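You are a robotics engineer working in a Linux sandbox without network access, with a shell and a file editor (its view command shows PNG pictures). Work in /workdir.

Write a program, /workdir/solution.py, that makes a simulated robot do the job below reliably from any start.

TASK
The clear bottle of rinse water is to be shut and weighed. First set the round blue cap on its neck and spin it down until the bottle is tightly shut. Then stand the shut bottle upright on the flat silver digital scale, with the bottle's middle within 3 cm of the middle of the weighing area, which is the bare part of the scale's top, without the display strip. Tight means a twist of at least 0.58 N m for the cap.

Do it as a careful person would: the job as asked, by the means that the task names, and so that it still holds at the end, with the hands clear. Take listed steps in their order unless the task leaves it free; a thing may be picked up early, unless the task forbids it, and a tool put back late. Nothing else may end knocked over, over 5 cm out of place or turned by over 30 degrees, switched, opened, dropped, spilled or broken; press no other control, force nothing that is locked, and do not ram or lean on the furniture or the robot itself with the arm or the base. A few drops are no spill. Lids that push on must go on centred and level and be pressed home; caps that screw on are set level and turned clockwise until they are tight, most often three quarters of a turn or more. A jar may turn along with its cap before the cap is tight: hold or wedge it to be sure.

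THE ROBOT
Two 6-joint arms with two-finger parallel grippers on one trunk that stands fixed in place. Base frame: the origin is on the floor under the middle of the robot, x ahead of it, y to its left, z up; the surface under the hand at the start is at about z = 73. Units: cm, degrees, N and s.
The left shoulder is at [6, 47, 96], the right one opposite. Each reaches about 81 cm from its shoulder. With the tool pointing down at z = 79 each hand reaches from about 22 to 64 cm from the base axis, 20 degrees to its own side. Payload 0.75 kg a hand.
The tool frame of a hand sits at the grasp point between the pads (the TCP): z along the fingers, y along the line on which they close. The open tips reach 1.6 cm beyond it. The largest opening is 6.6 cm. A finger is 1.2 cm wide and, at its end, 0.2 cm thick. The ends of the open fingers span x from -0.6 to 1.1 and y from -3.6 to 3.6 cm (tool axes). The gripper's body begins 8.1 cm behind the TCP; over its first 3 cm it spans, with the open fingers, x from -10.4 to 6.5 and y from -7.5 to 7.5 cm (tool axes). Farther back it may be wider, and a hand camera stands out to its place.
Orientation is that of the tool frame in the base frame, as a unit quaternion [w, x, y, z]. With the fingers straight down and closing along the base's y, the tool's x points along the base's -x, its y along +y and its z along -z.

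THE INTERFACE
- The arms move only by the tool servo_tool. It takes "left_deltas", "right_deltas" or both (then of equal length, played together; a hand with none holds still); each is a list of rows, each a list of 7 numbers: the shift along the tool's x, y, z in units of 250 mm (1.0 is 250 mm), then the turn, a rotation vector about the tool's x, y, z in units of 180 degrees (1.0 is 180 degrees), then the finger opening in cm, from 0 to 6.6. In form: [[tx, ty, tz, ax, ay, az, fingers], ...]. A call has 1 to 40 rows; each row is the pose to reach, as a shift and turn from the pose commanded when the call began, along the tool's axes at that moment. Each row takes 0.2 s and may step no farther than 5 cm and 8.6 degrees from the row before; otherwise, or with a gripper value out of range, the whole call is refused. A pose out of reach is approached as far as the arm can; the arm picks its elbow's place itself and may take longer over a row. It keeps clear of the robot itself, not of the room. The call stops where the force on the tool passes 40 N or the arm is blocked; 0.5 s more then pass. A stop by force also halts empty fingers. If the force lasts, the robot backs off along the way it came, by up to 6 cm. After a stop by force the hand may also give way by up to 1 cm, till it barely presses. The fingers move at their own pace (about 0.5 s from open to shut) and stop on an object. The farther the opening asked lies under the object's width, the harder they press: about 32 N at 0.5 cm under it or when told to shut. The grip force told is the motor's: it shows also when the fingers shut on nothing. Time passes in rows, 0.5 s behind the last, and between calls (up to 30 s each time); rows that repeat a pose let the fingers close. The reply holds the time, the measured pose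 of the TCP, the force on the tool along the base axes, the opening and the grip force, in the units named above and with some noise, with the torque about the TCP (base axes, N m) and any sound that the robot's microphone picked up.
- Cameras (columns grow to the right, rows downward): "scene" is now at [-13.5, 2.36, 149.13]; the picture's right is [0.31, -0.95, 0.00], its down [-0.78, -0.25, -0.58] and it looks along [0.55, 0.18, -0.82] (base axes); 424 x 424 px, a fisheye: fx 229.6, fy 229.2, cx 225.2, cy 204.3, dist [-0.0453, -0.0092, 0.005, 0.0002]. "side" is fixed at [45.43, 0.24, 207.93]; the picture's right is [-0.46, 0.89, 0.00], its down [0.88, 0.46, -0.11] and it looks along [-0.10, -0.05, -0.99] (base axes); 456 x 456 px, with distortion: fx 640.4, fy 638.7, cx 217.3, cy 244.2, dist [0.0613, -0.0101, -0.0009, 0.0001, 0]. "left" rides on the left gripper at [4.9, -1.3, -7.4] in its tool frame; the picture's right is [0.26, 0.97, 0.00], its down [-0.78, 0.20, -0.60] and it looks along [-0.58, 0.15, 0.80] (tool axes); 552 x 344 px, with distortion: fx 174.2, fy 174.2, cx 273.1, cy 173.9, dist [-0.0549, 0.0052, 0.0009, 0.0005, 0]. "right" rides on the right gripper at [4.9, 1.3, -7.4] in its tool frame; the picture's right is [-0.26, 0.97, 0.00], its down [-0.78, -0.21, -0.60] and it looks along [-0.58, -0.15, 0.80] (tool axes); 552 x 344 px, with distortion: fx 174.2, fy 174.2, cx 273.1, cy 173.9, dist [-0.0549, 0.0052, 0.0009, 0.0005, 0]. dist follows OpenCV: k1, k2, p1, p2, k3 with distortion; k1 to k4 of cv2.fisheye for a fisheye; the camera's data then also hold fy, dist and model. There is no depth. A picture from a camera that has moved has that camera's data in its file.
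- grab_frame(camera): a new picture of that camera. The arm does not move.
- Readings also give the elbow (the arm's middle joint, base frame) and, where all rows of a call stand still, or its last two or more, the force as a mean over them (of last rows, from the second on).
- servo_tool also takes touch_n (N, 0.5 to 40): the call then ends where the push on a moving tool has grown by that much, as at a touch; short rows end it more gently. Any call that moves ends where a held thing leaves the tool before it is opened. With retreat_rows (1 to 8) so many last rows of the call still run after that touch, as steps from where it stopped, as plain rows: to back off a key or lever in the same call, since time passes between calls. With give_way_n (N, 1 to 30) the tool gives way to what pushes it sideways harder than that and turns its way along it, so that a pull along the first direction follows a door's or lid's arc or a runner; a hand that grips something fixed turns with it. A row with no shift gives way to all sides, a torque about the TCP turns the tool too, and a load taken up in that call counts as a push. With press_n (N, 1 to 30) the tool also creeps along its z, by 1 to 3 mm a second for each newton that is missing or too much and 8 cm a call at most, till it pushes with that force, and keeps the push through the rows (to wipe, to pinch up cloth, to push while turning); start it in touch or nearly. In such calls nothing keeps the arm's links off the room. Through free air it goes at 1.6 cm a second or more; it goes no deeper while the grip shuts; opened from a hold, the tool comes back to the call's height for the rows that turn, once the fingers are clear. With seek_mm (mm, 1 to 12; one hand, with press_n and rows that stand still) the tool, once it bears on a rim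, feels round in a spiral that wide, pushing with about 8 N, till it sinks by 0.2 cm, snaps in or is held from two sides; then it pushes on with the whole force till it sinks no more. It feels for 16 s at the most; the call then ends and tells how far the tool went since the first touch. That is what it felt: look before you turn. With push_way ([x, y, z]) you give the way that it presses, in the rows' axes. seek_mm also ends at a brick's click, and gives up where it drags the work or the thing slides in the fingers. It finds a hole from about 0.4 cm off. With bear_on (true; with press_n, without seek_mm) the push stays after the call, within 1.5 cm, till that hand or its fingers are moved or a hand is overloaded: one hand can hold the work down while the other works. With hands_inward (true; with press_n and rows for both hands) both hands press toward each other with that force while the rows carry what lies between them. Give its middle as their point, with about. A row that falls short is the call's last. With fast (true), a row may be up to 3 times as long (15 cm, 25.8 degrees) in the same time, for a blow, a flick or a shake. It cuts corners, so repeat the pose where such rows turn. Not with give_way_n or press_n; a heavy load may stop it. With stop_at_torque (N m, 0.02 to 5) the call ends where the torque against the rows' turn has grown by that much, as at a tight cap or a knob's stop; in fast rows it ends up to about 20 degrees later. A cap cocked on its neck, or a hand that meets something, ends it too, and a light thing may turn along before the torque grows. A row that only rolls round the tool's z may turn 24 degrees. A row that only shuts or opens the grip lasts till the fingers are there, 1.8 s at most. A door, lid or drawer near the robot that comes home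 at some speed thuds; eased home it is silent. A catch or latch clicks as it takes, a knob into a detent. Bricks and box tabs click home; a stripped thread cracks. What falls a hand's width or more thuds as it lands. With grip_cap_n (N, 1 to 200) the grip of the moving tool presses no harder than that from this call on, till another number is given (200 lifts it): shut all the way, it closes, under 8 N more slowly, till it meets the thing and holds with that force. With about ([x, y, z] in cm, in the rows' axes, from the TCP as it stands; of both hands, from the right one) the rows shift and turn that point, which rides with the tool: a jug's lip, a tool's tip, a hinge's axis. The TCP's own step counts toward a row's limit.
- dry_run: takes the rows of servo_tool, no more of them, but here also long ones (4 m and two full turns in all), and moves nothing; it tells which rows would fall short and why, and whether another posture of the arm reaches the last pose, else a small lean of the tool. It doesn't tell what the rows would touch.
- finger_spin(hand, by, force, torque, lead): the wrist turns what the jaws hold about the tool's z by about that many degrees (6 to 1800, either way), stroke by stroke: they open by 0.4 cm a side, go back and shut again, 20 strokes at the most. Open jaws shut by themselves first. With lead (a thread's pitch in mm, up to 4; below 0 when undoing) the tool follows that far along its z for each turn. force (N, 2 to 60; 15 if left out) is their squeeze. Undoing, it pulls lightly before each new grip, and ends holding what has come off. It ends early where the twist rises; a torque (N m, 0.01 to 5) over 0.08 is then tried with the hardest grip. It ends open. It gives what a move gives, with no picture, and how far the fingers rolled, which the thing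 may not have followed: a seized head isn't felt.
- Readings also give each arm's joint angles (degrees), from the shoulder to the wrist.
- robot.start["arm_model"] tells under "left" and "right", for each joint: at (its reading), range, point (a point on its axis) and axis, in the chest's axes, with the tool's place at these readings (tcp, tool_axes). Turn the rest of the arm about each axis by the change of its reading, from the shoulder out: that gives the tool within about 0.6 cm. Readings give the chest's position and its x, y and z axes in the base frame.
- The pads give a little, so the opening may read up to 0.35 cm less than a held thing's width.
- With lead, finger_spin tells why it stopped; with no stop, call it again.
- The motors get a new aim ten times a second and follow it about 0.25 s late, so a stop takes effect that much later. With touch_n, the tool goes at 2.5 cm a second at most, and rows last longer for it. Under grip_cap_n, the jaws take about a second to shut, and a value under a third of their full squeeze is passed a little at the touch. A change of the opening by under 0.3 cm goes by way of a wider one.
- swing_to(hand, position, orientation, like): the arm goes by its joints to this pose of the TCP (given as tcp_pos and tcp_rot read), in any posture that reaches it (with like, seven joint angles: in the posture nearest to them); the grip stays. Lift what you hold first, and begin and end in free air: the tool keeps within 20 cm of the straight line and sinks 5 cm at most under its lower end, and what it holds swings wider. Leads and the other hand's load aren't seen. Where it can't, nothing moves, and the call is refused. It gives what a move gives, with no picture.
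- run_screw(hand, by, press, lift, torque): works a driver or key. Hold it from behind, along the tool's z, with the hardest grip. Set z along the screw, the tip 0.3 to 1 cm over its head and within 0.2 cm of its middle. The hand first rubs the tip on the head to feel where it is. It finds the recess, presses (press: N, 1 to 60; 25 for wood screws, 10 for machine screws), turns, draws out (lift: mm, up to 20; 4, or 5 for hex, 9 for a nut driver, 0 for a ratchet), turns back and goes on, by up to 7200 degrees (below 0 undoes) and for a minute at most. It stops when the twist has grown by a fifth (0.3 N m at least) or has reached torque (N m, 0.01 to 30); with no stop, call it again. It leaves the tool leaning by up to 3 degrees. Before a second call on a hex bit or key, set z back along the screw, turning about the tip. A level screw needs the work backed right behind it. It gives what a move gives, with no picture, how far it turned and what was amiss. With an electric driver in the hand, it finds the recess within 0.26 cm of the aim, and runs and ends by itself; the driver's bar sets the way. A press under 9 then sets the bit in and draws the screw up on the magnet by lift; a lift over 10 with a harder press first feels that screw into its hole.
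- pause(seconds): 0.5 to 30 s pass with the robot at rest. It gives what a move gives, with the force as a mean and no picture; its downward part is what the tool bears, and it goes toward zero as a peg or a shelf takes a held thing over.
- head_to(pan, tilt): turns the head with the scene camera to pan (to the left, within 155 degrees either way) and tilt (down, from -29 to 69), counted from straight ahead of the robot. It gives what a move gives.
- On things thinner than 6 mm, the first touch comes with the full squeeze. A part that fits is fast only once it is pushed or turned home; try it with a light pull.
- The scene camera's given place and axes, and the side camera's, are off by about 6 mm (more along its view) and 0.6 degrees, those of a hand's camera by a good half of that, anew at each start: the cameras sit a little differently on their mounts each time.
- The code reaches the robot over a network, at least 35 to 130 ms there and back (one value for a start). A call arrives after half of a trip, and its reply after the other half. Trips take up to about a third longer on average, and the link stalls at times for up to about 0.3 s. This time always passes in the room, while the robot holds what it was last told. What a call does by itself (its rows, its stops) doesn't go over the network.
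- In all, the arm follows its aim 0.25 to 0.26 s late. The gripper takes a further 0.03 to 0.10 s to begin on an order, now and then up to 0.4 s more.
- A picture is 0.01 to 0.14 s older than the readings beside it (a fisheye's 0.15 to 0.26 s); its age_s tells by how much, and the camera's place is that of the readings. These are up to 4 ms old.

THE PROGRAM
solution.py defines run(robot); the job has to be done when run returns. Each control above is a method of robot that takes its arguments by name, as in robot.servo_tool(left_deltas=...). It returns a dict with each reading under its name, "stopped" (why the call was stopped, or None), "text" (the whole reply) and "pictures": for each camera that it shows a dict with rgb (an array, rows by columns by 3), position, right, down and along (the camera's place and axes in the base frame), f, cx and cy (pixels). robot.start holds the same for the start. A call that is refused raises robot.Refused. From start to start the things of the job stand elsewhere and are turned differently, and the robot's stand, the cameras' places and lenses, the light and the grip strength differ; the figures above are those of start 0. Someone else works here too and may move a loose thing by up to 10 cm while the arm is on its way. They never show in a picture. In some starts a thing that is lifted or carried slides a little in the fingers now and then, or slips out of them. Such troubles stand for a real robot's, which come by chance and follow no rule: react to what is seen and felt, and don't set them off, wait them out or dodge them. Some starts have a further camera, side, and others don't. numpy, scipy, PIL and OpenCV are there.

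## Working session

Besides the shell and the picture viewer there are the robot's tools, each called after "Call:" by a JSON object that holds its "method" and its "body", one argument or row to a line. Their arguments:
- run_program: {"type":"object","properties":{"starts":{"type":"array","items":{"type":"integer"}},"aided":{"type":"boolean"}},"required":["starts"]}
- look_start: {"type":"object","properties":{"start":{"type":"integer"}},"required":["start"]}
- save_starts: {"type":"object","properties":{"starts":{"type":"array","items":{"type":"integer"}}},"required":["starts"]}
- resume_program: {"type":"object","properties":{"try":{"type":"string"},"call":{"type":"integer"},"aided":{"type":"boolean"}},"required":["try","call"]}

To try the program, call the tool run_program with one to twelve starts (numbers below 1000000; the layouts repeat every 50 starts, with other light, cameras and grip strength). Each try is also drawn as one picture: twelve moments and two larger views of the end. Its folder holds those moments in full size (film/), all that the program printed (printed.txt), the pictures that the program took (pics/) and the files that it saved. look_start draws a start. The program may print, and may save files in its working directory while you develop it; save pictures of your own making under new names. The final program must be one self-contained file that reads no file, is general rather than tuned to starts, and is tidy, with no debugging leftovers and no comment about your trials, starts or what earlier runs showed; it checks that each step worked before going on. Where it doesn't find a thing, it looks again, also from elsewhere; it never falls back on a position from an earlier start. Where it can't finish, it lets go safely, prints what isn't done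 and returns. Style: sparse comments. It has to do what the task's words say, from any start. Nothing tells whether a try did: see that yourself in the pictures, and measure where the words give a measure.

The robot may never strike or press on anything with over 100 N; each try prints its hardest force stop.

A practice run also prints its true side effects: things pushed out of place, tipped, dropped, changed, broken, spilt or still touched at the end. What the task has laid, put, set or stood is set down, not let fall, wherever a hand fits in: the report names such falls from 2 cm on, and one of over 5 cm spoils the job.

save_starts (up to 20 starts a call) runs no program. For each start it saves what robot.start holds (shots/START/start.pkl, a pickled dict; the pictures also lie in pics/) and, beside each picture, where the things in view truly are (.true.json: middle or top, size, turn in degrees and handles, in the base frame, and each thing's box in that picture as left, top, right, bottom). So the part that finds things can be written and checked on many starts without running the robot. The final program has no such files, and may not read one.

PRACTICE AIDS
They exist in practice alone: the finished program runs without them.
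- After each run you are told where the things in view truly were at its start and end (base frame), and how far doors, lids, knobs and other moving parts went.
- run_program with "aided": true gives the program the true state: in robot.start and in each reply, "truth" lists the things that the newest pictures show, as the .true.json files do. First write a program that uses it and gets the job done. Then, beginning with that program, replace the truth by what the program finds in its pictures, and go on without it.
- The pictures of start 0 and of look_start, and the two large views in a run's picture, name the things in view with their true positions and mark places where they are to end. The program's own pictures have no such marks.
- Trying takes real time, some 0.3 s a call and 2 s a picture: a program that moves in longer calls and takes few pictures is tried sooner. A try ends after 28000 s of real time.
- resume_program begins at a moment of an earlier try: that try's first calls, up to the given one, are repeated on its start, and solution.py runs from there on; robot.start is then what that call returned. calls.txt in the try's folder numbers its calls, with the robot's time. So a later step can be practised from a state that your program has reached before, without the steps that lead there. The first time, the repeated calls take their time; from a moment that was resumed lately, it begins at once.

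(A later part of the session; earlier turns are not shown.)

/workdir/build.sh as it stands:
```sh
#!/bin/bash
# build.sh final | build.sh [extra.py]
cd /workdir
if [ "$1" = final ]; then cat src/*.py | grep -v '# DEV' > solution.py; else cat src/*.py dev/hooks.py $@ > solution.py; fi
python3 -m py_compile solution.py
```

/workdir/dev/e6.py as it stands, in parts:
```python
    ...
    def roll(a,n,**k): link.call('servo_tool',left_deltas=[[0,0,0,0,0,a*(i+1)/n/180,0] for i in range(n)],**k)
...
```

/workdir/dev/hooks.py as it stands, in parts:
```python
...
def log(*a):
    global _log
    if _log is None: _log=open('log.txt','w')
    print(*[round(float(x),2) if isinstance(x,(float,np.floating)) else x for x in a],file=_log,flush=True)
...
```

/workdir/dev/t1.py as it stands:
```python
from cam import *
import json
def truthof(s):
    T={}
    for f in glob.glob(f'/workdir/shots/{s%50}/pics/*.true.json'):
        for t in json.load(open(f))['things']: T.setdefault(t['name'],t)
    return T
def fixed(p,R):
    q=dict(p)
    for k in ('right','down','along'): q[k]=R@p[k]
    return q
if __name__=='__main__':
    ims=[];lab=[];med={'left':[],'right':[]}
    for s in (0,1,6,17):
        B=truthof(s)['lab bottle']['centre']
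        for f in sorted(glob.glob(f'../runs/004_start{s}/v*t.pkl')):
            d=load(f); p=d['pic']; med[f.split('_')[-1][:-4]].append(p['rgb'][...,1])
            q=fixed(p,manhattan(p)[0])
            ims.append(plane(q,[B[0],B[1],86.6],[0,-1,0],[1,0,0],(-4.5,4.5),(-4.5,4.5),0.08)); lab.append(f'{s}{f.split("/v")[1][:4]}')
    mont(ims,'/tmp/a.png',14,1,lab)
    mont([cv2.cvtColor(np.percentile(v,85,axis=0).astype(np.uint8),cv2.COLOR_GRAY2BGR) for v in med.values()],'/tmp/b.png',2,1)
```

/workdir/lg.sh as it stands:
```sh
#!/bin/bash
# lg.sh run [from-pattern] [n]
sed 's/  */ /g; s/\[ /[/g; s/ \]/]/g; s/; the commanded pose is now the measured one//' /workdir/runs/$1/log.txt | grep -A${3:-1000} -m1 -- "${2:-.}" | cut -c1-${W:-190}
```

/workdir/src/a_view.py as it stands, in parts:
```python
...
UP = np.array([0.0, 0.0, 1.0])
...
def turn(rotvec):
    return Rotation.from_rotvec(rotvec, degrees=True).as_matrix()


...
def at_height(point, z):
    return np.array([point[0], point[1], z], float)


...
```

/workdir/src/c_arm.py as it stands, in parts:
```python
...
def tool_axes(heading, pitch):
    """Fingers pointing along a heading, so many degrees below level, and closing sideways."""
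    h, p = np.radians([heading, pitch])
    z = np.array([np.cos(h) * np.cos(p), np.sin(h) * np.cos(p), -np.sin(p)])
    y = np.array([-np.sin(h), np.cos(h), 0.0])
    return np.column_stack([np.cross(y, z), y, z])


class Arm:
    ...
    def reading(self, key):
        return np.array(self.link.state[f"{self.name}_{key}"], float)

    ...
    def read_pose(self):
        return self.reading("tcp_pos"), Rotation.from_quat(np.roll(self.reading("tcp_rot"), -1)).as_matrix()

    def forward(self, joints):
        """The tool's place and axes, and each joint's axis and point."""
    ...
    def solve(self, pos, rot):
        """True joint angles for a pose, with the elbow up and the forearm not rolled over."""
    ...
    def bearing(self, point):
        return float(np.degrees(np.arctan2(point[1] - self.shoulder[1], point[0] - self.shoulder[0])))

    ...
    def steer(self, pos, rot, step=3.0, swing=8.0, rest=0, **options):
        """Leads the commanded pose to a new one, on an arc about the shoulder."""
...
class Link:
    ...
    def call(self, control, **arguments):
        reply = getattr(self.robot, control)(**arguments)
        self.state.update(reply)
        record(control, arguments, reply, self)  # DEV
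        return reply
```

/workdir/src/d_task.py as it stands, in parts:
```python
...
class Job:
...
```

```bash
cd /workdir && cat src/c_arm.py dev/hooks.py
```

```text
def room_rotation(view, doubt):
    """The camera's orientation from the room's straight edges, and its weight per degree."""
    big = cv2.resize(view.grey.astype(np.uint8), None, fx=2, fy=2, interpolation=cv2.INTER_CUBIC)
    found = cv2.createLineSegmentDetector(cv2.LSD_REFINE_STD, 0.6).detect(big)[0]
    ends = np.zeros((0, 2, 2)) if found is None else (found.reshape(-1, 2, 2) - 0.5) / 2
    length = np.linalg.norm(ends[:, 0] - ends[:, 1], axis=1)
    keep = (length > 10) & view.shows(ends.mean(1))
    if keep.sum() < 15:
        return view.rot, np.zeros((3, 3))
    a, b = view.rays(ends[keep, 0]), view.rays(ends[keep, 1])
    normals, middles, noise = unit(np.cross(a, b)), unit(a + b), np.hypot(1.2 / length[keep] ** 1.25, 0.004)
    rot, every = view.rot, np.arange(len(a))
    for slack in np.minimum(doubt, (6, 6, 6, 4, 4, 3, 2, 2, 1.5, 1, 1, 0.5, 0.5, 0, 0, 0)):
        normal = normals @ rot.T
        lever = np.sqrt(np.maximum(1 - (middles @ rot.T) ** 2, 0.02))
        axis = np.abs(normal / lever).argmin(1)
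        miss = (normal / lever)[every, axis]
        spread = np.hypot(noise, np.radians(slack) / 2)
        weight = (1 / spread / (1 + (miss / spread / 2) ** 2)) ** 2
        slope = np.radians(np.cross(normal, np.eye(3)[axis]) / lever[every, axis][:, None])
        info = slope.T @ (slope * weight[:, None]) + np.eye(3) * 0.003
        rot = turn(-np.linalg.solve(info, slope.T @ (weight * miss))) @ rot
    return rot, np.linalg.cholesky(np.linalg.inv(np.linalg.inv(info) + np.eye(3) * 0.01)).T


def finger_edges(side, opening):
    return (FINGER_EDGES + [0, opening / 2, 0]) * [1, side, 1]


def dark_edge(view, ends, inside, reach=22):
    """The ends of the straight border of a dark shape nearest the given pixel line, or None."""
    normal = unit(ends[1] - ends[0])[::-1] * [1, -1]
    normal *= -np.sign(normal @ (inside - ends[0]))
    along, across = np.linspace(0, 1, 50), np.arange(-reach, reach + 0.1, 0.5)
    uv = ends[0] + along[:, None, None] * (ends[1] - ends[0]) + across[:, None] * normal
    grey = {d: sample(view.grey, uv + d * normal) for d in (-3, -1, -0.5, 0.5, 1, 3)}
    rise = np.clip((grey[1] - grey[-1]) / (grey[3] + grey[-3] + 80), 0, 0.3) * (grey[-3] < 75)
    first, last = np.indices((len(across), len(across)))
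    score = sum(row[np.round(first + (last - first) * t).astype(int)] for row, t in zip(rise, along))
    if score.max() / len(along) < 0.05:
        return None
    peaks = (score == cv2.dilate(score, np.ones((17, 17), np.uint8))) & (score > 0.75 * score.max())
    outermost = np.argmax(peaks * (1 + first + last))
    offset = np.linspace(across[first.flat[outermost]], across[last.flat[outermost]], len(along))
    for _ in range(3):
        weight = np.maximum(grey[0.5] - grey[-0.5], 0) ** 2 * (np.abs(across - offset[:, None]) < 2) + 1e-9
        seen = (weight * across).sum(1) / weight.sum(1)
        trust = np.minimum(np.sqrt(weight.max(1)), 20) / (1 + ((seen - offset) / 0.4) ** 2)
        offset = np.polyval(np.polyfit(along, seen, 1, w=trust), along)
    return ends + offset[[0, -1], None] * normal


def tool_axes(heading, pitch):
    """Fingers pointing along a heading, so many degrees below level, and closing sideways."""
    h, p = np.radians([heading, pitch])
    z = np.array([np.cos(h) * np.cos(p), np.sin(h) * np.cos(p), -np.sin(p)])
    y = np.array([-np.sin(h), np.cos(h), 0.0])
    return np.column_stack([np.cross(y, z), y, z])


class Arm:
    """One arm, moved in true coordinates: its pictures calibrate its joints and its camera's mount."""

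    def __init__(self, link, name):
        self.link, self.name = link, name
        model = link.state["arm_model"][name]
        chest, axes = np.array(link.state["chest position"]), np.array(link.state["chest axes"])
        self.real = np.linalg.norm(model["axis"], axis=1) > 0.5
        self.axes = unit(np.array(model["axis"])[self.real] @ axes)
        self.points = np.array(model["point"])[self.real] @ axes + chest
        self.home = np.array(model["at"])[self.real]
        self.limits = np.array(model["range"])[self.real]
        self.home_pos = np.array(model["tcp"]) @ axes + chest
        self.home_rot = Rotation.from_matrix((np.array(model["tool_axes"]) @ axes).T).as_matrix()
        self.shoulder = self.points[1]
        self.grip = OPEN
        self.guess_aim()
        self.offsets, self.mount = np.zeros(6), np.zeros(6)
        self.edges, self.shots, self.marks, self.current = [], [], [], {}

    def reading(self, key):
        return np.array(self.link.state[f"{self.name}_{key}"], float)

    @property
    def joints(self):
        return self.reading("joint angles")[self.real]

    @property
    def opening(self):
        return float(self.reading("opening"))

    def read_pose(self):
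        return self.reading("tcp_pos"), Rotation.from_quat(np.roll(self.reading("tcp_rot"), -1)).as_matrix()

    def forward(self, joints):
        """The tool's place and axes, and each joint's axis and point."""
        rot, shift, axes, points = np.eye(3), np.zeros(3), [], []
        for step, axis, point in zip(turn(self.axes * (joints - self.home)[:, None]), self.axes, self.points):
            axes.append(rot @ axis)
            points.append(rot @ point + shift)
            shift, rot = shift + rot @ (point - step @ point), rot @ step
        return rot @ self.home_pos + shift, rot @ self.home_rot, np.array(axes), np.array(points)

    def corrected(self, joints, pos, rot, offsets):
        read_pos, read_rot = self.forward(joints)[:2]
        true_pos, true_rot = self.forward(joints + offsets)[:2]
        return pos + true_pos - read_pos, true_rot @ read_rot.T @ rot

    def pose(self):
        return self.corrected(self.joints, *self.read_pose(), self.offsets)

    def solve(self, pos, rot):
        """True joint angles for a pose, with the elbow up and the forearm not rolled over."""
        upper, fore = np.linalg.norm(self.points[[2, 4]] - self.points[[1, 2]], axis=1)
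        wrist = self.wrist(pos, rot)
        span = min(np.linalg.norm(wrist - self.shoulder), upper + fore - 0.2)
        wrist = self.shoulder + unit(wrist - self.shoulder) * span
        joints = self.home.copy()
        for _ in range(25):
            _, now, axes, points = self.forward(joints)
            slope = np.radians(np.cross(axes[:3], points[4] - points[:3])).T
            joints[:3] += np.clip(np.linalg.solve(slope, wrist - points[4]), -10, 10)
            twist = np.linalg.solve(axes[3:] @ axes[3:].T + np.eye(3) * 0.02, axes[3:] @ rotvec(rot @ now.T))
            joints[3:] += np.clip(twist, -25, 25)
            joints[3] = np.clip(joints[3], -60, 60)
        return joints

    def wrist(self, pos, rot):
        return pos - rot[:, 2] * np.linalg.norm(self.home_pos - self.points[4])

    def slack(self, pos, rot):
        """How much farther the arm could stretch at a pose."""
        length = np.linalg.norm(self.points[[2, 4]] - self.points[[1, 2]], axis=1).sum()
        return length - np.linalg.norm(self.wrist(pos, rot) - self.shoulder)

    def bearing(self, point):
        return float(np.degrees(np.arctan2(point[1] - self.shoulder[1], point[0] - self.shoulder[0])))

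    def steepest(self, point, back=0.0, pitch=90, slack=3.0):
        """The hand pointing at a point from the shoulder's side, as steeply as the reach allows."""
        for pitch in range(pitch, 15, -5):
            rot = tool_axes(self.bearing(point), pitch)
            if self.slack(point - rot[:, 2] * back, rot) > slack:
                return rot
        raise Failed(f"the {self.name} arm can't reach that far")

    def strain(self, joints, force):
        """How far the soft joints fall behind their aim under a force on the wrist."""
        _, _, axes, points = self.forward(joints)
        return np.sum(axes * np.cross(force, points[4] - points), 1) / 100 / JOINT_STIFFNESS

    def guess_aim(self):
        self.aim = self.corrected(self.joints, *self.read_pose(), self.strain(self.joints, self.reading("force")))

    def servo(self, rows, **options):
        rows = np.array(rows, float)
        reply = self.link.call("servo_tool", **{f"{self.name}_deltas": rows.tolist()}, **options)
        pos, rot = self.aim
        self.aim = pos + rot @ rows[-1, :3] * 25, rot @ turn(rows[-1, 3:6] * 180)
        if reply["stopped"]:
            for arm in self.link.arms.values():
                arm.guess_aim()
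        elif "out of reach" in reply["text"]:
            self.guess_aim()
            return "out of reach"
        elif "press_n" in options:
            self.guess_aim()
        return reply["stopped"]

    def steer(self, pos, rot, step=3.0, swing=8.0, rest=0, **options):
        """Leads the commanded pose to a new one, on an arc about the shoulder."""
        start, axes = self.aim[0] - self.shoulder, self.aim[1]
        sweep = self.bearing(pos) - self.bearing(self.aim[0])
        back = turn(-UP * sweep)
        way, spin = back @ (pos - self.shoulder) - start, rotvec(back @ rot @ axes.T)
        length = np.hypot(np.linalg.norm(way), np.radians(sweep) * max(gap(pos, self.shoulder), gap(start, UP)))
        count = int(np.clip(np.ceil(max(length / step, np.linalg.norm(spin + UP * sweep) / swing)), 1, 40 - rest))
        rows = []
        for t in np.arange(1, count + 1) / count:
            swung = turn(UP * sweep * t)
            shift, twist = (swung @ (start + way * t) - start) @ axes, rotvec(axes.T @ swung @ turn(spin * t) @ axes)
            rows.append([*(shift / 25), *(twist / 180), self.grip])
        return self.servo(rows + rows[-1:] * rest, **options)

    def move(self, pos, rot, tries=1, within=0.15, load=0.0, **options):
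        """Goes to a true pose, aiming beyond it by what the joints' friction will hold back."""
        goal_pos, goal_rot = self.corrected(self.solve(pos, rot), pos, rot, -self.offsets)
        goal = self.solve(goal_pos, goal_rot)
        band = JOINT_LAG + self.strain(goal, -UP * load)
        for done in range(tries):
            now_pos, now_rot = self.read_pose()
            way, spin = goal_pos - now_pos, rotvec(goal_rot @ now_rot.T)
            if done and np.linalg.norm(way) < within and np.linalg.norm(spin) < 1:
                break
            now = self.solve(now_pos, now_rot)
            behind = self.solve(*self.aim) - now
            lag = np.clip(behind, *band)
            if np.abs(behind - lag).max() < 1:
                self.aim = self.corrected(now, now_pos, now_rot, lag)
            last = min(1, 4 / (np.linalg.norm(way) + 1e-9))
            travel = goal - self.solve(goal_pos - way * last, turn(-spin * last) @ goal_rot)
            lag = np.clip(lag + 4 * travel, *band)
            stopped = self.steer(*self.corrected(goal, goal_pos, goal_rot, lag), **options)
            if stopped:
                raise Failed(f"the {self.name} arm stopped: {stopped}")
        log("move", self.name, pos, "err", self.pose()[0] - pos, rotvec(self.pose()[1] @ rot.T), "slack", self.slack(pos, rot))  # DEV

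    def ease(self, lean=0.0, roll=0.0, **options):
        """Takes the strain off the joints, but for a lean downward from the shoulder, and rolls the tool."""
        pos, rot = self.read_pose()
        lag = JOINT_LAG.mean(0) + [0, lean, 0, 0, 0, 0]
        return self.steer(*self.corrected(self.joints, pos, rot @ turn(UP * roll), lag), **options)

    def fingers(self, opening):
        self.grip = opening
        self.servo([[0] * 6 + [opening]])

    def holds(self, width):
        return self.grip == 0 and abs(self.opening - width) < 0.35

    def camera(self, shot, offsets, mount):
        pos, rot = self.corrected(*shot["read"], offsets)
        return pos + rot @ (shot["place"] + mount[:3]), rot @ turn(mount[3:]) @ shot["axes"]

    def look(self):
        """A picture from the hand, placed by the calibration, which it also improves."""
        view = View(self.link.call("grab_frame", camera=self.name)["pictures"][self.name])
        pos, rot = self.read_pose()
        shot = {"read": (self.joints, pos, rot), "place": (view.pos - pos) @ rot, "axes": rot.T @ view.rot,
                "sightings": []}
        view.pos, view.rot = shot["place"] + self.mount[:3], turn(self.mount[3:]) @ shot["axes"]
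        for side in (-1, 1):
            self.trace_finger(view, shot, finger_edges(side, self.opening))
        view.pos, view.rot = self.camera(shot, self.offsets, self.mount)
        shot["room"] = room_rotation(view, 6 if len(self.shots) < 3 else 1.5)
        self.shots.append(shot)
        self.calibrate(view)
        return view

    def trace_finger(self, view, shot, edges):
        """Masks a finger out of a view placed in tool axes, and notes where its edges show."""
        uv = view.project(edges)
        if self.opening > OPEN - 0.1 and len(self.edges) < 12:
            for edge, (near, far) in zip(edges, uv):
                ends = dark_edge(view, np.array([near + 0.05 * (far - near), far]), uv.mean((0, 1)))
                if ends is not None:
                    self.edges.append((edge, view.rays(ends) @ shot["axes"].T))
        way = unit(uv[:, 1] - uv[:, 0])
        wedge = np.vstack([uv[:, 0] - 9 * way, (uv[:, 0] + 900 * way)[::-1]]).astype(np.int32)
        cv2.fillPoly(view.free, [wedge], 0)
        cv2.polylines(view.free, [wedge], True, 0, 7 if self.shots else 25)

    def note(self, view, name, point, z):
        """Adds a thing at a known height, seen in the newest view; gives its place."""
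        if name not in self.current or gap(self.marks[self.current[name]], point) > 1.0:
            self.current[name] = len(self.marks)
            self.marks.append(at_height(point, z))
        seen = view.local(point)
        self.shots[-1]["sightings"].append((self.current[name], seen))
        self.calibrate(view)
        place = view.on_level(view.pixels(seen), z)[0]
        log("note", self.name, name, "raw", point, "now", view.pos + view.rot @ seen, place, truth(name), self.offsets, self.mount)  # DEV
        return place

    def calibrate(self, view):
        def misses(x):
            offsets, mount, marks = x[:6], x[6:12], x[12:].reshape(-1, 2)
            out = [offsets / [1.5, 1.5, 1.5, 4, 3, 4], mount / [0.4, 0.3, 0.5, 0.25, 0.25, 0.25],
                   (self.forward(self.home + offsets)[0] - self.home_pos) / 0.5]
            twist = turn(mount[3:])
            for edge, rays in self.edges:
                out.append(rays @ twist.T @ unit(np.cross(*(edge - self.shots[0]["place"] - mount[:3]))) / 0.003)
            for shot in self.shots[-16:]:
                pos, rot = self.camera(shot, offsets, mount)
                out.append(shot["room"][1] @ rotvec(rot @ shot["room"][0].T))
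                for mark, seen in shot["sightings"]:
                    expected = (at_height(marks[mark], self.marks[mark][2]) - pos) @ rot
                    far = np.linalg.norm(expected)
                    out.append((unit(expected) - unit(seen)) * far / (0.03 + 0.003 * far))
                    out.append([(far - np.linalg.norm(seen)) / (0.04 + 0.0006 * far ** 2)])
            return np.concatenate(out)

        x = np.concatenate([self.offsets, self.mount, *(mark[:2] for mark in self.marks)])
        for _ in range(2):
            miss = misses(x)
            slope = np.column_stack([(misses(x + d) - miss) / 1e-3 for d in np.eye(len(x)) * 1e-3])
            step = np.zeros(len(x))
            for scale in (50, 10, 5, 3, 3, 3):
                weight = 1 / np.hypot(1, (miss + slope @ step) / scale)
                step = -np.linalg.lstsq(slope * weight[:, None], miss * weight, rcond=None)[0]
            x = x + step
        self.offsets, self.mount = x[:6], x[6:12]
        self.marks = [at_height(xy, mark[2]) for xy, mark in zip(x[12:].reshape(-1, 2), self.marks)]
        view.pos, view.rot = self.camera(self.shots[-1], self.offsets, self.mount)


class Link:
    """The robot and its newest readings."""

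    def __init__(self, robot):
        self.robot, self.state = robot, dict(robot.start)
        self.arms = {name: Arm(self, name) for name in ("left", "right")}

    def call(self, control, **arguments):
        reply = getattr(self.robot, control)(**arguments)
        self.state.update(reply)
        record(control, arguments, reply, self)  # DEV
        return reply


import pickle
np.set_printoptions(suppress=True,linewidth=200,precision=2)
_log=None; _n=[0]; _T={}
def log(*a):
    global _log
    if _log is None: _log=open('log.txt','w')
    print(*[round(float(x),2) if isinstance(x,(float,np.floating)) else x for x in a],file=_log,flush=True)
def truth(name):
    t=_T.get({'rim':'lab bottle','scale':'digital scale pan'}.get(name,name))
    return '' if t is None else f"T{t.get('centre',t.get('top'))} y{t.get('yaw')} t{t.get('tilt')}"
def record(control,args,r,link):
    _n[0]+=1
    for t in r.get('truth') or []: _T[t['name']]=t
    if control=='grab_frame':
        d={k:v for k,v in link.state.items() if k!='pictures'}; d['pic']=r['pictures'][args['camera']]
        d['cal']={h:(a.offsets,a.mount) for h,a in getattr(link,'arms',{}).items()}
        pickle.dump(d,open(f"v{_n[0]:03d}_{args['camera']}.pkl",'wb')); log(f"#{_n[0]} pic",args['camera'],*((truth('cap'),truth('rim')) if r.get('truth') else ())); return
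    h=args.get('hand') or ('left' if 'left_deltas' in args else 'right')
    extra=[l for l in r['text'].split('\n') if not l.startswith(('t:','left_','right_','chest','head','left joints','right joints'))]
    o={k:v for k,v in args.items() if 'deltas' not in k}
    a=getattr(link,'arms',{}).get(h); oh='left' if h=='right' else 'right'
    log(f"  #{_n[0]} t{r['t']}",'' if control=='servo_tool' else control,h[0],o or '',*((a.pose()[0],'j6',a.joints[5]) if a else ()),'F',r[h+'_force'],'Mz',r[h+'_torque'][2],'w',r[h+'_opening'],r[h+'_grasp_force'],'|',r[oh+'_opening'],r[oh+'_torque'][2],r[oh+'_force'][2],r['stopped'] or '',*[e for e in extra if not r['stopped'] or r['stopped'] not in e])
```

```bash
cd /workdir && cat src/d_task.py dev/lib.py; ls dev src runs
```

```text
def clearance(pos, rot, bottle):
    """The least distance between the open gripper and the bottle."""
    profile = [(1, BOTTLE_RADIUS), (3.5, BOTTLE_RADIUS), (6, BOTTLE_RADIUS), (8.5, BOTTLE_RADIUS), (10, 2.7), (11.5, 2),
               (BOTTLE_HEIGHT, 2)]
    points = (np.vstack([at_height(bottle, BENCH + z) + circle(16) * r for z, r in profile]) - pos) @ rot
    boxes = [([-10.4, -7.5, -20], [6.5, 7.5, -7]), ([-3, -6, -7], [3, 6, -2]), ([-1.5, -4.8, -2], [1.7, 4.8, 1.6])]
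    return min(np.linalg.norm(points - np.clip(points, *box), axis=1).min() for box in boxes)


class Job:
    def __init__(self, robot):
        self.link = Link(robot)
        self.left, self.right = self.link.arms.values()
        self.cap = self.bottle = self.scale = None
        self.front = np.inf
        self.turned = None

    def see(self, arm, name, near, within=13):
        """The place of the cap or of the open rim as a hand's camera shows it now, or None."""
        view = arm.look()
        found = (find_rim if name == "rim" else find_cap)(view, near, within)
        log("see", name, found, getattr(view, "dbg", ""))  # DEV
        return None if found is None else arm.note(view, name, found, near[2])

    def see_from_above(self, arm, name, near, within=13):
        back = max(12, RIM + 7 - near[2])
        rot = arm.steepest(near, back, 85)
        arm.move(at_height(near - rot[:, 2] * back, max(near[2] - rot[2, 2] * back, RIM + 6)), rot, step=4, rest=1)
        return self.see(arm, name, near, within)

    def withdraw(self, arm):
        pos, rot = arm.pose()
        if pos[2] < RIM + 4:
            arm.move(pos + UP * 4, rot)
            arm.move(at_height(pos - rot[:, 2] * 4, RIM + 6), rot)

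    def park(self, arm):
        self.withdraw(arm)
        pos = np.array([38, arm.shoulder[1] * 0.77, TRAVEL + 2])
        if np.linalg.norm(arm.pose()[0] - pos) > 2:
            arm.move(pos, tool_axes(arm.bearing(pos), 85), step=4.5)

    def overview(self):
        view = View(self.link.call("grab_frame", camera="scene")["pictures"]["scene"])
        view.rot = room_rotation(view, 1)[0]
        return view

    def locate_scale(self, view):
        self.scale = find_scale(view, (45, -15), 32)
        log("scale", self.scale and self.scale.pan, view.dbg, truth("scale"))  # DEV
        if self.scale is None:
            raise Failed("the scale was not found")

    def locate_cap(self, view):
        cap = find_cap(view, np.array([40, 0, CAP_LYING]), 45)
        if cap is not None:
            self.cap = self.see_from_above(self.left, "cap", view.on_level(view.project(cap), CAP_LYING)[0])
        if cap is None or self.cap is None:
            raise Failed("the cap was not found")

    def locate_bottle(self, view, name, z):
        for guess in ([] if self.bottle is None else [self.bottle]) + bottle_guesses(view):
            found = self.see_from_above(self.right, name, at_height(guess, z))
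            if found is not None:
                self.bottle = found
                return
        raise Failed("the bottle was not found")

    def close_in(self, arm, name, place, plan):
        """Brings the hand just over a thing, following it if it has moved; gives its place and the grasp."""
        for _ in range(4):
            offset, rot = plan(place)
            arm.move(place + offset + UP * 5.5, rot, rest=1)
            seen = self.see(arm, name, place)
            if seen is not None and gap(seen, place) < 1.5:
                return seen, seen + offset, rot
            self.withdraw(arm)
            place = self.see_from_above(arm, name, place if seen is None else seen)
            if place is None:
                break
        raise Failed(f"the {name} went out of view")

    def grasp(self, arm, name, place, plan, width):
        place, pos, rot = self.close_in(arm, name, place, plan)
        arm.move(pos + UP * 3, rot, tries=2, within=0.3)
        arm.move(pos, rot, tries=3, within=0.2, step=1)
        arm.fingers(0)
        self.check_grip(arm, width)
        return place

    def check_grip(self, arm, width):
        if not arm.holds(width):
            raise Failed(f"the {arm.name} hand has no proper hold")

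    def held_cap(self, arm, view):
        """Where the cap sits in the fingers, and its axes, in tool axes."""
        pos, rot = arm.pose()
        centre, tilt, share = fit_cap(view, pos + rot[:, 2], rot, held=True)
        log("held", (centre - pos) @ rot, tilt, share)  # DEV
        if share < 0.6:
            raise Failed("the cap is not properly in the fingers")
        return (centre - pos) @ rot, turn([0, tilt, 0])

    def pick_cap(self):
        arm = self.left

        def plan(place):
            rot = max((tool_axes(h, 90) for h in (10, 30, -10, 50, -30, 70, 90)),
                      key=lambda r: min(clearance(place + UP, r, self.bottle), 1.5))
            log("clearance", clearance(place + UP, rot, self.bottle))  # DEV
            return UP * 0.9, rot

        self.cap = self.grasp(arm, "cap", self.cap, plan, CAP_WIDTH)
        pos, rot = arm.pose()
        arm.move(pos + UP * 2.5, rot)
        arm.move(self.side_spot() + UP * 3.5, tool_axes(10, 90))

    def side_spot(self):
        return np.array([max(self.front, 34), 30, CAP_LYING])

    def carry(self, arm, place, goal, lift, width):
        pos, rot = arm.pose()
        swing = turn(UP * (arm.bearing(goal) - arm.bearing(place)))
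        end = goal + swing @ (pos - place)
        height = max(pos[2], end[2]) + lift
        arm.move(at_height(pos, height), rot, tries=2, within=0.5, step=1, load=BOTTLE_WEIGHT)
        self.check_grip(arm, width)
        arm.look()  # DEV
        arm.move(at_height(end, height), swing @ rot, tries=2, within=0.5, step=1.5, load=BOTTLE_WEIGHT)
        self.check_grip(arm, width)
        arm.look(); self.overview()  # DEV
        arm.move(end - UP * 0.2, swing @ rot, tries=2, within=0.4, step=0.4)
        arm.look()  # DEV
        arm.fingers(OPEN)
        arm.move(end + UP * 6, swing @ rot, rest=1)

    def work_spot(self):
        spot = np.array([max(self.front, 34), -5, RIM])
        while self.left.slack(spot, tool_axes(0, 90)) < 7 or self.scale.distance(spot) < 7:
            spot[1] += 0.5
        return spot

    def move_bottle(self, name, goal, depth, width):
        arm = self.right

        def plan(place):
            far = max(place, goal, key=lambda p: gap(p, arm.shoulder))
            rot = turn(UP * (arm.bearing(place) - arm.bearing(far))) @ arm.steepest(far + UP * 3, 0, 70, 4)
            return -UP * depth - rot @ PAD, rot

        self.bottle = self.grasp(arm, name, self.bottle, plan, width)
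        self.carry(arm, self.bottle, goal, 1.3, width)
        self.bottle = goal

    def hold_bottle(self):
        arm = self.right
        name = "rim" if self.turned is None else "cap"
        self.bottle = self.close_in(arm, name, self.bottle, lambda p: (0 * p, arm.steepest(p + UP * 5, 0, 70)))[0]
        rot = tool_axes(arm.bearing(self.bottle), 0)
        pos = at_height(self.bottle, BENCH + 11.5)
        arm.move(pos - rot[:, 2] * 7 + UP * 4, rot)
        arm.move(pos - rot[:, 2] * 4.5, rot, tries=2, within=0.3)
        arm.move(pos, rot, step=1.2)
        arm.move(pos - UP * 1.4, rot, tries=2, within=0.25, step=0.8)
        self.grip_shoulder()

    def grip_shoulder(self):
        """The body is too wide for the jaws, so they bear down on the shoulder and pinch it there."""
        arm = self.right
        arm.grip = 0
        arm.servo([[0] * 6 + [OPEN]] * 8 + [[0] * 7] * 3, press_n=10, push_way=[1, 0, 0], bear_on=True)
        if arm.opening < 5.6:
            raise Failed("the bottle's shoulder is not between the fingers")

    def set_cap(self):
        arm = self.left
        self.check_grip(arm, CAP_WIDTH)
        arm.move(at_height(arm.pose()[0], RIM + 7), arm.pose()[1])
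        level = tool_axes(75, 90)
        for attempt in range(5):
            arm.move(self.bottle + UP * 7 - level[:, 0] * 3, level, rest=1)
            view = arm.look()
            rim = find_rim(view, self.bottle, 3)
            if rim is None:
                raise Failed("the rim is not in view")
            self.bottle = arm.note(view, "rim", rim, RIM)
            for over in (2.5, 1.4, 0.5):
                held, tilt = self.held_cap(arm, view)
                rot = level @ tilt.T
                arm.move(self.bottle + UP * (CAP_HEIGHT / 2 + over) - rot @ held, rot, step=1.5, rest=1)
                view = arm.look()
            arm.servo([[0] * 7] * 10, press_n=8, seek_mm=5)
            held, tilt = self.held_cap(arm, arm.look())
            pos, rot = arm.pose()
            if (pos + rot @ held)[2] < CAP_LOOSE + 0.6:
                self.turned = 0
                return
            arm.move(pos + UP * 3, rot)
        raise Failed("the cap does not go onto the neck")

    def regrip_cap(self):
        arm = self.left
        arm.ease()
        arm.fingers(CAP_WIDTH + 1.5)
        pos, rot = arm.pose()
        centre = fit_cap(arm.look(), pos - UP)[0]
        log("cap at", centre, centre - pos)  # DEV
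        arm.move(centre + UP * 1.0, tool_axes(75, 90), tries=3, within=0.2)
        arm.fingers(0)
        self.check_grip(arm, CAP_WIDTH)
        if self.right.opening < 6.1:
            self.grip_shoulder()

    def screw(self):
        arm = self.left
        for stroke in range(8):
            self.regrip_cap()
            arm.ease(1.3)
            before = arm.joints[5]
            stopped = arm.ease(1.3, 110, swing=5, stop_at_torque=0.25)
            self.turned += before - arm.joints[5]
            if stopped:
                break
        self.regrip_cap()
        twists = [0]
        while len(twists) < 25 and np.mean(twists[-2:]) < 0.92:
            arm.servo([[0, 0, 0, 0, 0, 3 / 180, 0]])
            twists.append(arm.reading("torque")[2])
        log("twists", self.turned, np.array(twists))  # DEV
        arm.ease()
        self.right.look()  # DEV

    def release(self, arm):
        if arm.grip < OPEN:
            arm.guess_aim()
            arm.ease()
            arm.fingers(OPEN)
        pos, rot = arm.pose()
        if rot[2, 2] > -0.3 and pos[2] < RIM - 1:
            arm.move(at_height(pos, BENCH + 11), rot)
            arm.move(at_height(pos, BENCH + 11) - rot[:, 2] * 7, rot, step=1.5)

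    def clear_hands(self):
        """Frees the bottle and takes both hands away; a cap that is not on it yet stays in the hand."""
        self.release(self.right)
        if self.turned is None and self.left.holds(CAP_WIDTH):
            if gap(self.left.pose()[0], self.side_spot()) > 3:
                self.withdraw(self.left)
                self.left.move(at_height(self.side_spot(), RIM + 5), tool_axes(10, 90))
            self.left.move(self.side_spot() + UP * 3.5, tool_axes(10, 90))
        else:
            self.release(self.left)
            self.park(self.left)
        self.park(self.right)

    def shut(self):
        if self.turned is None:
            if not self.left.holds(CAP_WIDTH):
                view = self.overview()
                self.locate_scale(view)
                self.locate_bottle(view, "rim", RIM)
                self.park(self.right)
                self.locate_cap(view)
                self.front = min(self.front, self.cap[0], self.bottle[0] + 2, self.scale.centre[0] - 4)
                self.pick_cap()
            self.locate_bottle(self.overview(), "rim", RIM)
            if self.left.slack(self.bottle, tool_axes(0, 90)) < 5:
                self.move_bottle("rim", self.work_spot(), 0.8, NECK_WIDTH)
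            self.hold_bottle()
            self.set_cap()
        else:
            self.locate_bottle(self.overview(), "cap", CAP_LOOSE)
            self.hold_bottle()
        self.screw()

    def weigh(self):
        view = self.overview()
        self.locate_scale(view)
        self.locate_bottle(view, "cap", CAP_SHUT)
        self.move_bottle("cap", at_height(self.scale.pan, CAP_SHUT + SCALE_HEIGHT), 0.2, CAP_WIDTH)
        self.see_from_above(self.right, "cap", self.bottle)

    def persist(self, step, tries):
        for _ in range(tries):
            try:
                step()
                return True
            except Failed as trouble:
                print(trouble)
                log("TROUBLE", trouble); self.left.look(); self.right.look(); self.overview()  # DEV
            finally:
                self.clear_hands()
        return False


def run(robot):
    job = Job(robot)
    job.link.call("head_to", pan=0, tilt=52)
    for arm in (job.left, job.right):
        arm.look()
        job.park(arm)
    job.persist(job.shut, 3) and job.persist(job.weigh, 2)
    job.overview()
from cam import load,glob,mont,plane,rotof,manhattan,pickle,sideview
from t1 import truthof,fixed
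for _f in sorted(glob.glob('/workdir/src/*.py')): exec(open(_f).read())
np.set_printoptions(suppress=True,linewidth=170,precision=2)
def log(*a): pass
def truth(n): return ''
def record(*a): pass
class Fake:
    def __init__(s,d): s.state=dict(d)
    def set(s,d): s.state.update(d); s.d=d
    def call(s,c,camera): return {'pictures':{camera:s.d['pic']}}
def tru(d,n):
    for t in d.get('truth') or []:
        if t['name']==n: return t
    return {}
def placed(f):
    d=load(f); h=f[:-4].split('_')[-1]; k=Fake(d); k.set(d); A=Arm(k,h); A.offsets,A.mount=d['cal'][h]
    A.calibrate=lambda v:None
    return A,A.look(),d
dev:
base.py
cam.py
e1.py
e2.py
e3.py
e4.py
e5.py
e6.py
hooks.py
lib.py
t1.py
t10.py
t2.py
t3.py
t4.py
t5.py
t6.py
t7.py
t8.py
t9.py

runs:
003_start0
004_start0
004_start1
004_start17
004_start18
004_start5
004_start6
005_start0
006_start0
007_start0
008_start14
008_start17
008_start5
009_start0
010_start0
011_start0
011_start1
011_start2
011_start3
012_start0
012_start1
012_start2
012_start3
013_start0
013_start1
013_start2
013_start3

src:
a_view.py
b_find.py
c_arm.py
d_task.py
```

```bash
cd /workdir && W=230 ./lg.sh 013_start3 "bear_on" 110 | grep -v "^move" | cut -c1-200 | head -100; ls runs/013_start3 | head -80 | tr '\n' ' '
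```

```text
 #48 t56.4 r {'press_n': 10, 'push_way': [1, 0, 0], 'bear_on': True} [40.23 7.17 82.65] j6 -2.1 F [-5.7, -9.5, 17.0] Mz -0.05 w 6.56 31.6 | 4.46 -0.02 -4.0 
 #49 t58.1 l [39.3 30.17 93.63] j6 35.0 F [1.4, -1.2, -7.7] Mz 0.08 w 4.46 32.1 | 6.56 0.01 16.2 
 #50 t60.8 l [40.57 9.85 93.29] j6 120.8 F [-14.0, 15.0, -4.0] Mz -0.03 w 4.46 32.4 | 6.56 -0.09 16.8 
#51 pic left T[40.2, 9.8, 92.8] y-28.0 t1 T[40.4, 7.3, 79.8] y-95.0 t0
note left rim raw [40.74 7.4 86.32] now [40.76 7.36 86.5] [40.75 7.34 86.6] T[40.4, 7.3, 79.8] y-95.0 t0 [-0.22 -0.36 0.24 0.63 -1.46 1.74] [-0.27 0.44 0.1 0.06 -0.2 0.15]
held [0. 0.1 0.54] 1.2 1.0
 #52 t62.5 l [40.97 7.17 90.94] j6 122.7 F [-15.2, 17.1, -1.9] Mz -0.04 w 4.46 32.4 | 6.56 -0.05 15.8 
#53 pic left T[40.5, 7.2, 90.3] y-28.0 t1 T[40.4, 7.3, 79.8] y-95.0 t0
held [0.02 0.13 0.54] 1.33 1.0
 #54 t63.9 l [40.94 7.15 89.72] j6 122.3 F [-6.0, 6.1, 1.5] Mz -0.03 w 4.46 32.2 | 6.56 -0.06 17.4 
#55 pic left T[40.5, 7.2, 89.0] y-28.0 t0 T[40.4, 7.3, 79.8] y-95.0 t0
held [-0.01 0.11 0.57] 1.23 1.0
 #56 t65.1 l [40.85 7.35 88.82] j6 122.4 F [4.8, -6.6, 3.4] Mz -0.01 w 4.46 31.8 | 6.56 -0.08 16.2 
#57 pic left T[40.4, 7.4, 88.1] y-28.0 t0 T[40.5, 7.3, 79.8] y-95.0 t0
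 #58 t83.8 l {'press_n': 8, 'seek_mm': 5} [40.64 7.53 87.] j6 123.5 F [12.6, -14.1, 11.2] Mz 0.01 w 4.46 32.3 | 6.56 -0.05 17.0 the left tool went since the first touch: [-0.26, 0.28, -0.04]
#59 pic left T[40.2, 7.6, 86.4] y-28.0 t0 T[40.2, 7.6, 79.8] y-95.0 t0
held [-0.02 0.12 0.51] 0.23 1.0
 #60 t85.2 l [40.82 7.33 87.31] j6 123.3 F [-9.2, 10.6, -6.3] Mz -0.02 w 4.46 32.2 | 6.56 0.05 15.3 
 #61 t86.2 l [40.95 7.15 87.41] j6 123.3 F [-0.3, -0.2, -4.7] Mz 0.0 w 6.05 0.1 | 6.56 -0.07 15.5 
#62 pic left T[40.4, 7.5, 86.3] y-27.0 t0 T[40.4, 7.5, 79.8] y-95.0 t0
cap at [40.7 7.43 86.45] [-0.25 0.28 -0.97]
 #63 t87.3 l [40.83 7.19 88.16] j6 121.3 F [-9.7, 11.6, -1.1] Mz -0.01 w 6.05 0.1 | 6.56 -0.08 17.6 
 #64 t88.2 l [40.74 7.31 87.79] j6 121.5 F [2.4, -1.7, 4.8] Mz -0.01 w 6.05 0.1 | 6.56 -0.06 16.2 
 #65 t89.0 l [40.74 7.41 87.49] j6 121.9 F [2.3, -2.3, 6.3] Mz -0.02 w 6.05 0.1 | 6.56 0.01 16.2 
 #66 t90.4 l [40.78 7.42 87.47] j6 121.9 F [-5.4, 7.6, 2.8] Mz -0.01 w 4.46 32.5 | 6.53 -0.03 16.4 
 #67 t91.2 l [40.79 7.41 87.48] j6 121.9 F [-11.5, 14.1, 2.9] Mz 0.04 w 4.46 32.7 | 6.53 0.11 16.2 
 #68 t96.2 l {'stop_at_torque': 0.25} [40.82 7.63 87.36] j6 12.7 F [-2.3, 4.4, 6.5] Mz 0.1 w 4.46 33.0 | 6.53 -0.11 16.2 
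 #69 t96.9 l [40.81 7.63 87.36] j6 12.6 F [-4.9, 6.3, -4.7] Mz -0.02 w 4.46 32.7 | 6.53 -0.14 16.4 
 #70 t98.3 l [40.81 7.63 87.36] j6 12.6 F [-2.1, 2.5, -0.3] Mz 0.02 w 5.94 0.0 | 6.53 -0.07 16.0 
#71 pic left T[40.5, 7.5, 86.2] y-136.0 t0 T[40.5, 7.5, 79.8] y-95.0 t0
cap at [40.9 7.63 86.42] [0.09 -0. -0.94]
 #72 t102.0 l [40.78 7.67 87.08] j6 121.4 F [14.2, -17.7, -2.4] Mz 0.02 w 5.94 0.1 | 6.53 -0.02 15.4 
 #73 t102.8 l [40.86 7.73 87.11] j6 121.6 F [6.5, -7.2, -5.0] Mz -0.01 w 5.94 0.1 | 6.53 0.01 15.5 
 #74 t103.6 l [40.86 7.57 87.39] j6 121.6 F [2.6, -0.2, -7.3] Mz 0.04 w 5.94 0.0 | 6.53 -0.03 15.9 
 #75 t105.1 l [40.9 7.57 87.45] j6 121.4 F [-0.7, 2.0, -4.8] Mz 0.0 w 4.59 33.2 | 6.53 -0.05 16.6 
 #76 t105.9 l [40.92 7.58 87.45] j6 121.4 F [9.9, -11.0, 8.5] Mz -0.02 w 4.59 33.0 | 6.53 0.06 15.4 
 #77 t110.9 l {'stop_at_torque': 0.25} [40.95 7.63 87.33] j6 12.1 F [-1.7, 2.9, 2.1] Mz 0.1 w 4.59 32.5 | 6.53 0.09 15.8 
 #78 t111.6 l [40.95 7.62 87.32] j6 12.1 F [-2.3, 3.0, 0.4] Mz 0.01 w 4.59 33.1 | 6.53 -0.06 15.9 
 #79 t112.6 l [40.98 7.57 87.32] j6 12.1 F [10.5, -11.2, -0.3] Mz -0.01 w 5.97 0.1 | 6.53 0.01 15.8 
#80 pic left T[40.5, 7.5, 86.1] y115.0 t0 T[40.5, 7.5, 79.8] y-95.0 t0
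cap at [40.91 7.68 86.31] [-0.07 0.11 -1.01]
 #81 t116.3 l [40.95 7.54 87.68] j6 121.2 F [4.0, -6.5, 0.5] Mz 0.01 w 5.97 0.1 | 6.53 -0.05 17.4 
 #82 t117.2 l [40.96 7.73 87.26] j6 121.4 F [10.2, -12.2, 1.1] Mz 0.03 w 5.97 0.1 | 6.53 0.04 16.0 
 #83 t118.6 l [41.02 7.76 87.13] j6 121.5 F [1.6, -2.1, 0.3] Mz 0.01 w 4.48 32.9 | 6.53 0.02 16.0 
 #84 t119.4 l [41.04 7.77 87.13] j6 121.4 F [5.2, -4.9, 6.1] Mz -0.01 w 4.48 32.9 | 6.53 0.09 15.5 
 #85 t124.7 l {'stop_at_torque': 0.25} [41.09 7.66 87.03] j6 12.2 F [2.5, -3.1, 1.5] Mz 0.08 w 4.51 33.1 | 6.53 -0.15 17.2 
 #86 t125.5 l [41.08 7.66 87.03] j6 12.1 F [0.3, 0.8, 0.3] Mz 0.0 w 4.51 32.7 | 6.53 0.02 16.6 
 #87 t126.2 l [41.09 7.67 87.05] j6 12.6 F [-0.6, 1.1, -4.1] Mz 0.0 w 5.99 0.1 | 6.53 0.08 16.8 
#88 pic left T[40.5, 7.6, 86.0] y6.0 t0 T[40.5, 7.6, 79.8] y-95.0 t0
cap at [40.94 7.76 86.16] [-0.15 0.1 -0.89]
 #89 t129.9 l [40.92 7.66 87.2] j6 121.1 F [6.9, -9.0, -4.4] Mz -0.04 w 5.99 0.1 | 6.53 0.12 15.8 
 #90 t131.4 l [40.94 7.66 87.24] j6 121.2 F [16.6, -18.0, -0.8] Mz -0.01 w 4.51 32.9 | 6.53 -0.04 15.3 
 #91 t132.2 l [40.96 7.66 87.24] j6 121.2 F [5.3, -3.9, 7.5] Mz 0.04 w 4.51 33.2 | 6.53 0.1 15.8 
 #92 t137.1 l {'stop_at_torque': 0.25} [40.93 7.75 87.12] j6 20.8 F [-1.2, 3.3, -0.3] Mz -0.5 w 4.51 32.7 | 6.53 0.39 16.4 stopped in row 22 (left hand): the torque grew by the amount asked
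 #93 t137.9 l [40.93 7.75 87.11] j6 20.9 F [6.0, -9.3, 0.8] Mz -0.52 w 4.48 32.3 | 6.53 0.32 15.4 
 #94 t139.7 l [40.92 7.75 87.12] j6 21.0 F [-2.2, 1.5, -0.1] Mz 0.02 w 5.99 0.0 | 6.53 0.09 16.0 
#95 pic left T[40.5, 7.6, 85.9] y-95.0 t0 T[40.5, 7.6, 79.8] y-95.0 t0
cap at [40.96 7.72 86.05] [0.03 -0.02 -1.07]
 #96 t143.3 l [41.26 7.82 87.36] j6 122.9 F [-7.5, 8.5, 0.3] Mz -0.02 w 5.99 0.0 | 6.53 0.07 16.6 
 #97 t144.1 l [41.24 7.98 87.17] j6 122.9 F [3.2, -3.0, 4.1] Mz 0.05 w 5.99 0.1 | 6.53 0.15 15.6 
 #98 t144.9 l [41.23 7.99 87.12] j6 122.9 F [1.5, -2.0, 4.9] Mz 0.08 w 5.99 0.0 | 6.53 0.07 15.6 
 #99 t146.4 l [41.2 7.98 87.09] j6 122.9 F [10.1, -10.9, 10.6] Mz -0.01 w 4.54 33.2 | 6.53 0.01 16.3 
 #100 t147.1 l [41.21 7.98 87.09] j6 122.1 F [9.6, -10.9, 10.5] Mz 0.57 w 4.54 33.0 | 6.53 -0.38 16.2 
 #101 t147.9 l [41.23 7.97 87.07] j6 119.3 F [10.3, -12.0, 10.0] Mz 0.56 w 4.51 32.7 | 6.53 -0.42 16.3 
 #102 t148.7 l [41.25 7.99 87.06] j6 116.0 F [5.5, -5.6, 5.3] Mz 0.63 w 4.48 30.8 | 6.53 -0.45 15.9 
 #103 t149.5 l [41.25 7.98 87.05] j6 113.8 F [7.9, -9.7, 7.7] Mz 0.74 w 4.48 31.2 | 6.53 -0.49 16.0 
 #104 t150.3 l [41.17 7.94 87.07] j6 110.5 F [-7.3, 7.0, -0.4] Mz 0.82 w 4.46 30.4 | 6.48 -0.59 17.3 
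 #105 t151.1 l [41.18 7.95 87.07] j6 108.5 F [-1.2, 1.2, 3.1] Mz 0.91 w 4.46 30.5 | 6.48 -0.71 16.9 
 #106 t151.8 l [41.1 7.86 87.07] j6 105.1 F [-12.7, 12.2, -0.3] Mz 0.83 w 4.46 29.5 | 6.43 -0.64 15.8 
 #107 t152.6 l [41.1 7.85 87.06] j6 102.9 F [0.0, -2.1, 4.8] Mz 1.01 w 4.46 30.1 | 6.43 -0.78 15.5 
 #108 t154.1 l [41.1 7.84 87.05] j6 99.5 F [0.1, -2.7, 5.4] Mz 1.0 w 4.46 30.5 | 6.4 -0.68 17.0 
twists 428.1 [0. 0.57 0.56 0.63 0.74 0.82 0.91 0.83 1.01 1.]
 #109 t154.9 l [41.1 7.84 87.05] j6 99.7 F [11.4, -15.1, 3.0] Mz -0.43 w 4.46 29.8 | 6.4 0.29 18.3 
#110 pic right T[40.3, 7.4, 85.9] y-112.0 t0 T[40.3, 7.4, 79.8] y-102.0 t0
 #111 t156.2 r [40.42 7.64 82.68] j6 -1.7 F [1.1, 1.3, -3.4] Mz 0.47 w 6.4 33.3 | 4.46 -0.45 1.8 
 #112 t157.5 r [40.39 7.63 82.52] j6 -2.4 F [4.0, 6.6, -6.0] Mz -0.06 w 6.59 0.0 | 4.46 -0.09 1.2 
 #113 t158.3 r [40.15 7.3 82.29] j6 -2.6 F [9.8, 15.1, -20.4] Mz -0.14 w 6.59 0.4 | 4.46 -0.05 1.6 
 #114 t159.9 r [36.46 1.55 82.33] j6 -2.7 F [6.7, 11.1, -20.7] Mz -0.03 w 6.62 0.4 | 0.0 -0.02 -3.1 
 #115 t160.7 l [41.28 8.04 87.19] j6 101.3 F [3.8, -4.2, 1.5] Mz -0.03 w 0.0 25.9 | 6.62 0.03 -0.1 stopped in row 1 (left hand): the held thing left the tool
 #116 t162.3 l [41.28 8.03 87.18] j6 101.3 F [-1.2, 2.4, -0.2] Mz -0.01 w 6.59 0.1 | 6.62 0.02 -0.1 
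 #117 t163.3 l [41.35 7.91 91.04] j6 101.6 F [1.0, -0.7, -6.6] Mz -0.03 w 6.59 0.0 | 6.62 0.04 -0.5 
 #118 t164.1 l [41.37 8.21 92.68] j6 101.3 F [0.6, -0.5, -8.2] Mz -0.01 w 6.59 0.0 | 6.62 0.0 -1.0 
 #119 t166.7 l [38.06 35.99 97.19] j6 -2.2 F [12.2, -4.8, 1.7] Mz 0.01 w 6.59 0.1 | 6.62 0.07 -0.3 
 #120 t167.8 r [36.23 1.13 84.62] j6 -2.7 F [5.8, 9.2, -20.5] Mz 0.03 w 6.62 0.1 | 6.59 -0.03 1.3 
 #121 t169.0 r [34.31 -2.17 91.21] j6 -2.5 F [4.6, 10.2, -18.8] Mz -0.09 w 6.62 0.0 | 6.59 0.01 0.8 
 #122 t170.9 r [39.45 -19.63 93.2] j6 5.2 F [1.5, 0.9, -11.5] Mz -0.01 w 6.59 0.1 | 6.59 -0.03 0.9 right hand out of reach, approached as far as the arm can: row 6 (row 6: the arm can't take that pose
calls.txt film film.png log.txt pics printed.txt solution.py v002_left.pkl v004_right.pkl v006_scene.pkl v008_right.pkl v011_left.pkl v013_left.pkl v022_scene.pkl v024_right.pkl v026_right.pkl v033_right.pkl v036_right.pkl v037_scene.pkl v039_right.pkl v043_right.pkl v051_left.pkl v053_left.pkl v055_left.pkl v057_left.pkl v059_left.pkl v062_left.pkl v071_left.pkl v080_left.pkl v088_left.pkl v095_left.pkl v110_right.pkl 
```

```bash
cd /workdir && cat > dev/e7.py <<'EOF'

def run(robot):
    job = Job(robot); D=[]
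    def rec(a,tag):
        _, _, axes, points = a.forward(a.joints); p=a.read_pose()[0]
        tau=np.sum(axes*(np.cross(p-points,a.reading('force'))/100+a.reading('torque')),1)
        lag=a.solve(*a.aim)-a.solve(*a.read_pose())
        D.append((a.name,tag,a.joints,lag,tau)); log(tag,'q',a.joints,'lag',lag,'tau',tau)
    def swing(a,pos,rot):
        like=np.zeros(7); like[a.real]=a.solve(pos,rot)
        r=job.link.call('swing_to',hand=a.name,position=list(map(float,pos)),orientation=np.roll(Rotation.from_matrix(rot).as_quat(),1).tolist(),like=like.tolist())
        a.aim=(np.array(pos,float),rot); rec(a,'swing')
    rng=np.random.default_rng(0)
    for a in (job.left,job.right):
        s=np.sign(a.shoulder[1])
        for pos,pitch in (([38,36*s,97],85),([58,40*s,95],0),([50,30*s,95],60)):
            pos=np.array(pos,float); rot=tool_axes(a.bearing(pos),pitch)
            swing(a,pos,rot)
            for i in range(6):
                a.steer(pos+rng.normal(size=3)*1.2,turn(rng.normal(size=3)*3)@rot); rec(a,'free')
            swing(a,pos+[0,0,1],rot)
    a=job.left
    pos=np.array([40,32,78.]); rot=tool_axes(a.bearing(pos),50); swing(a,pos+UP*6,rot)
    for z in (76,74.5,73.5,72.5,71.5,70.5):
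        a.steer(at_height(pos,z),rot,step=1); rec(a,'press')
    a.steer(at_height(pos,70.5)+[0,1,0],turn([5,0,0])@rot,step=1); rec(a,'press')
    a.steer(at_height(pos,70.5)+[0,-1,0],turn([-5,0,0])@rot,step=1); rec(a,'press')
    try: swing(a,pos,rot)
    except robot.Refused as e: log('refused',e)
    pickle.dump(D,open('lag.pkl','wb'))
EOF
./build.sh dev/e7.py
```

```text
(no output)
```

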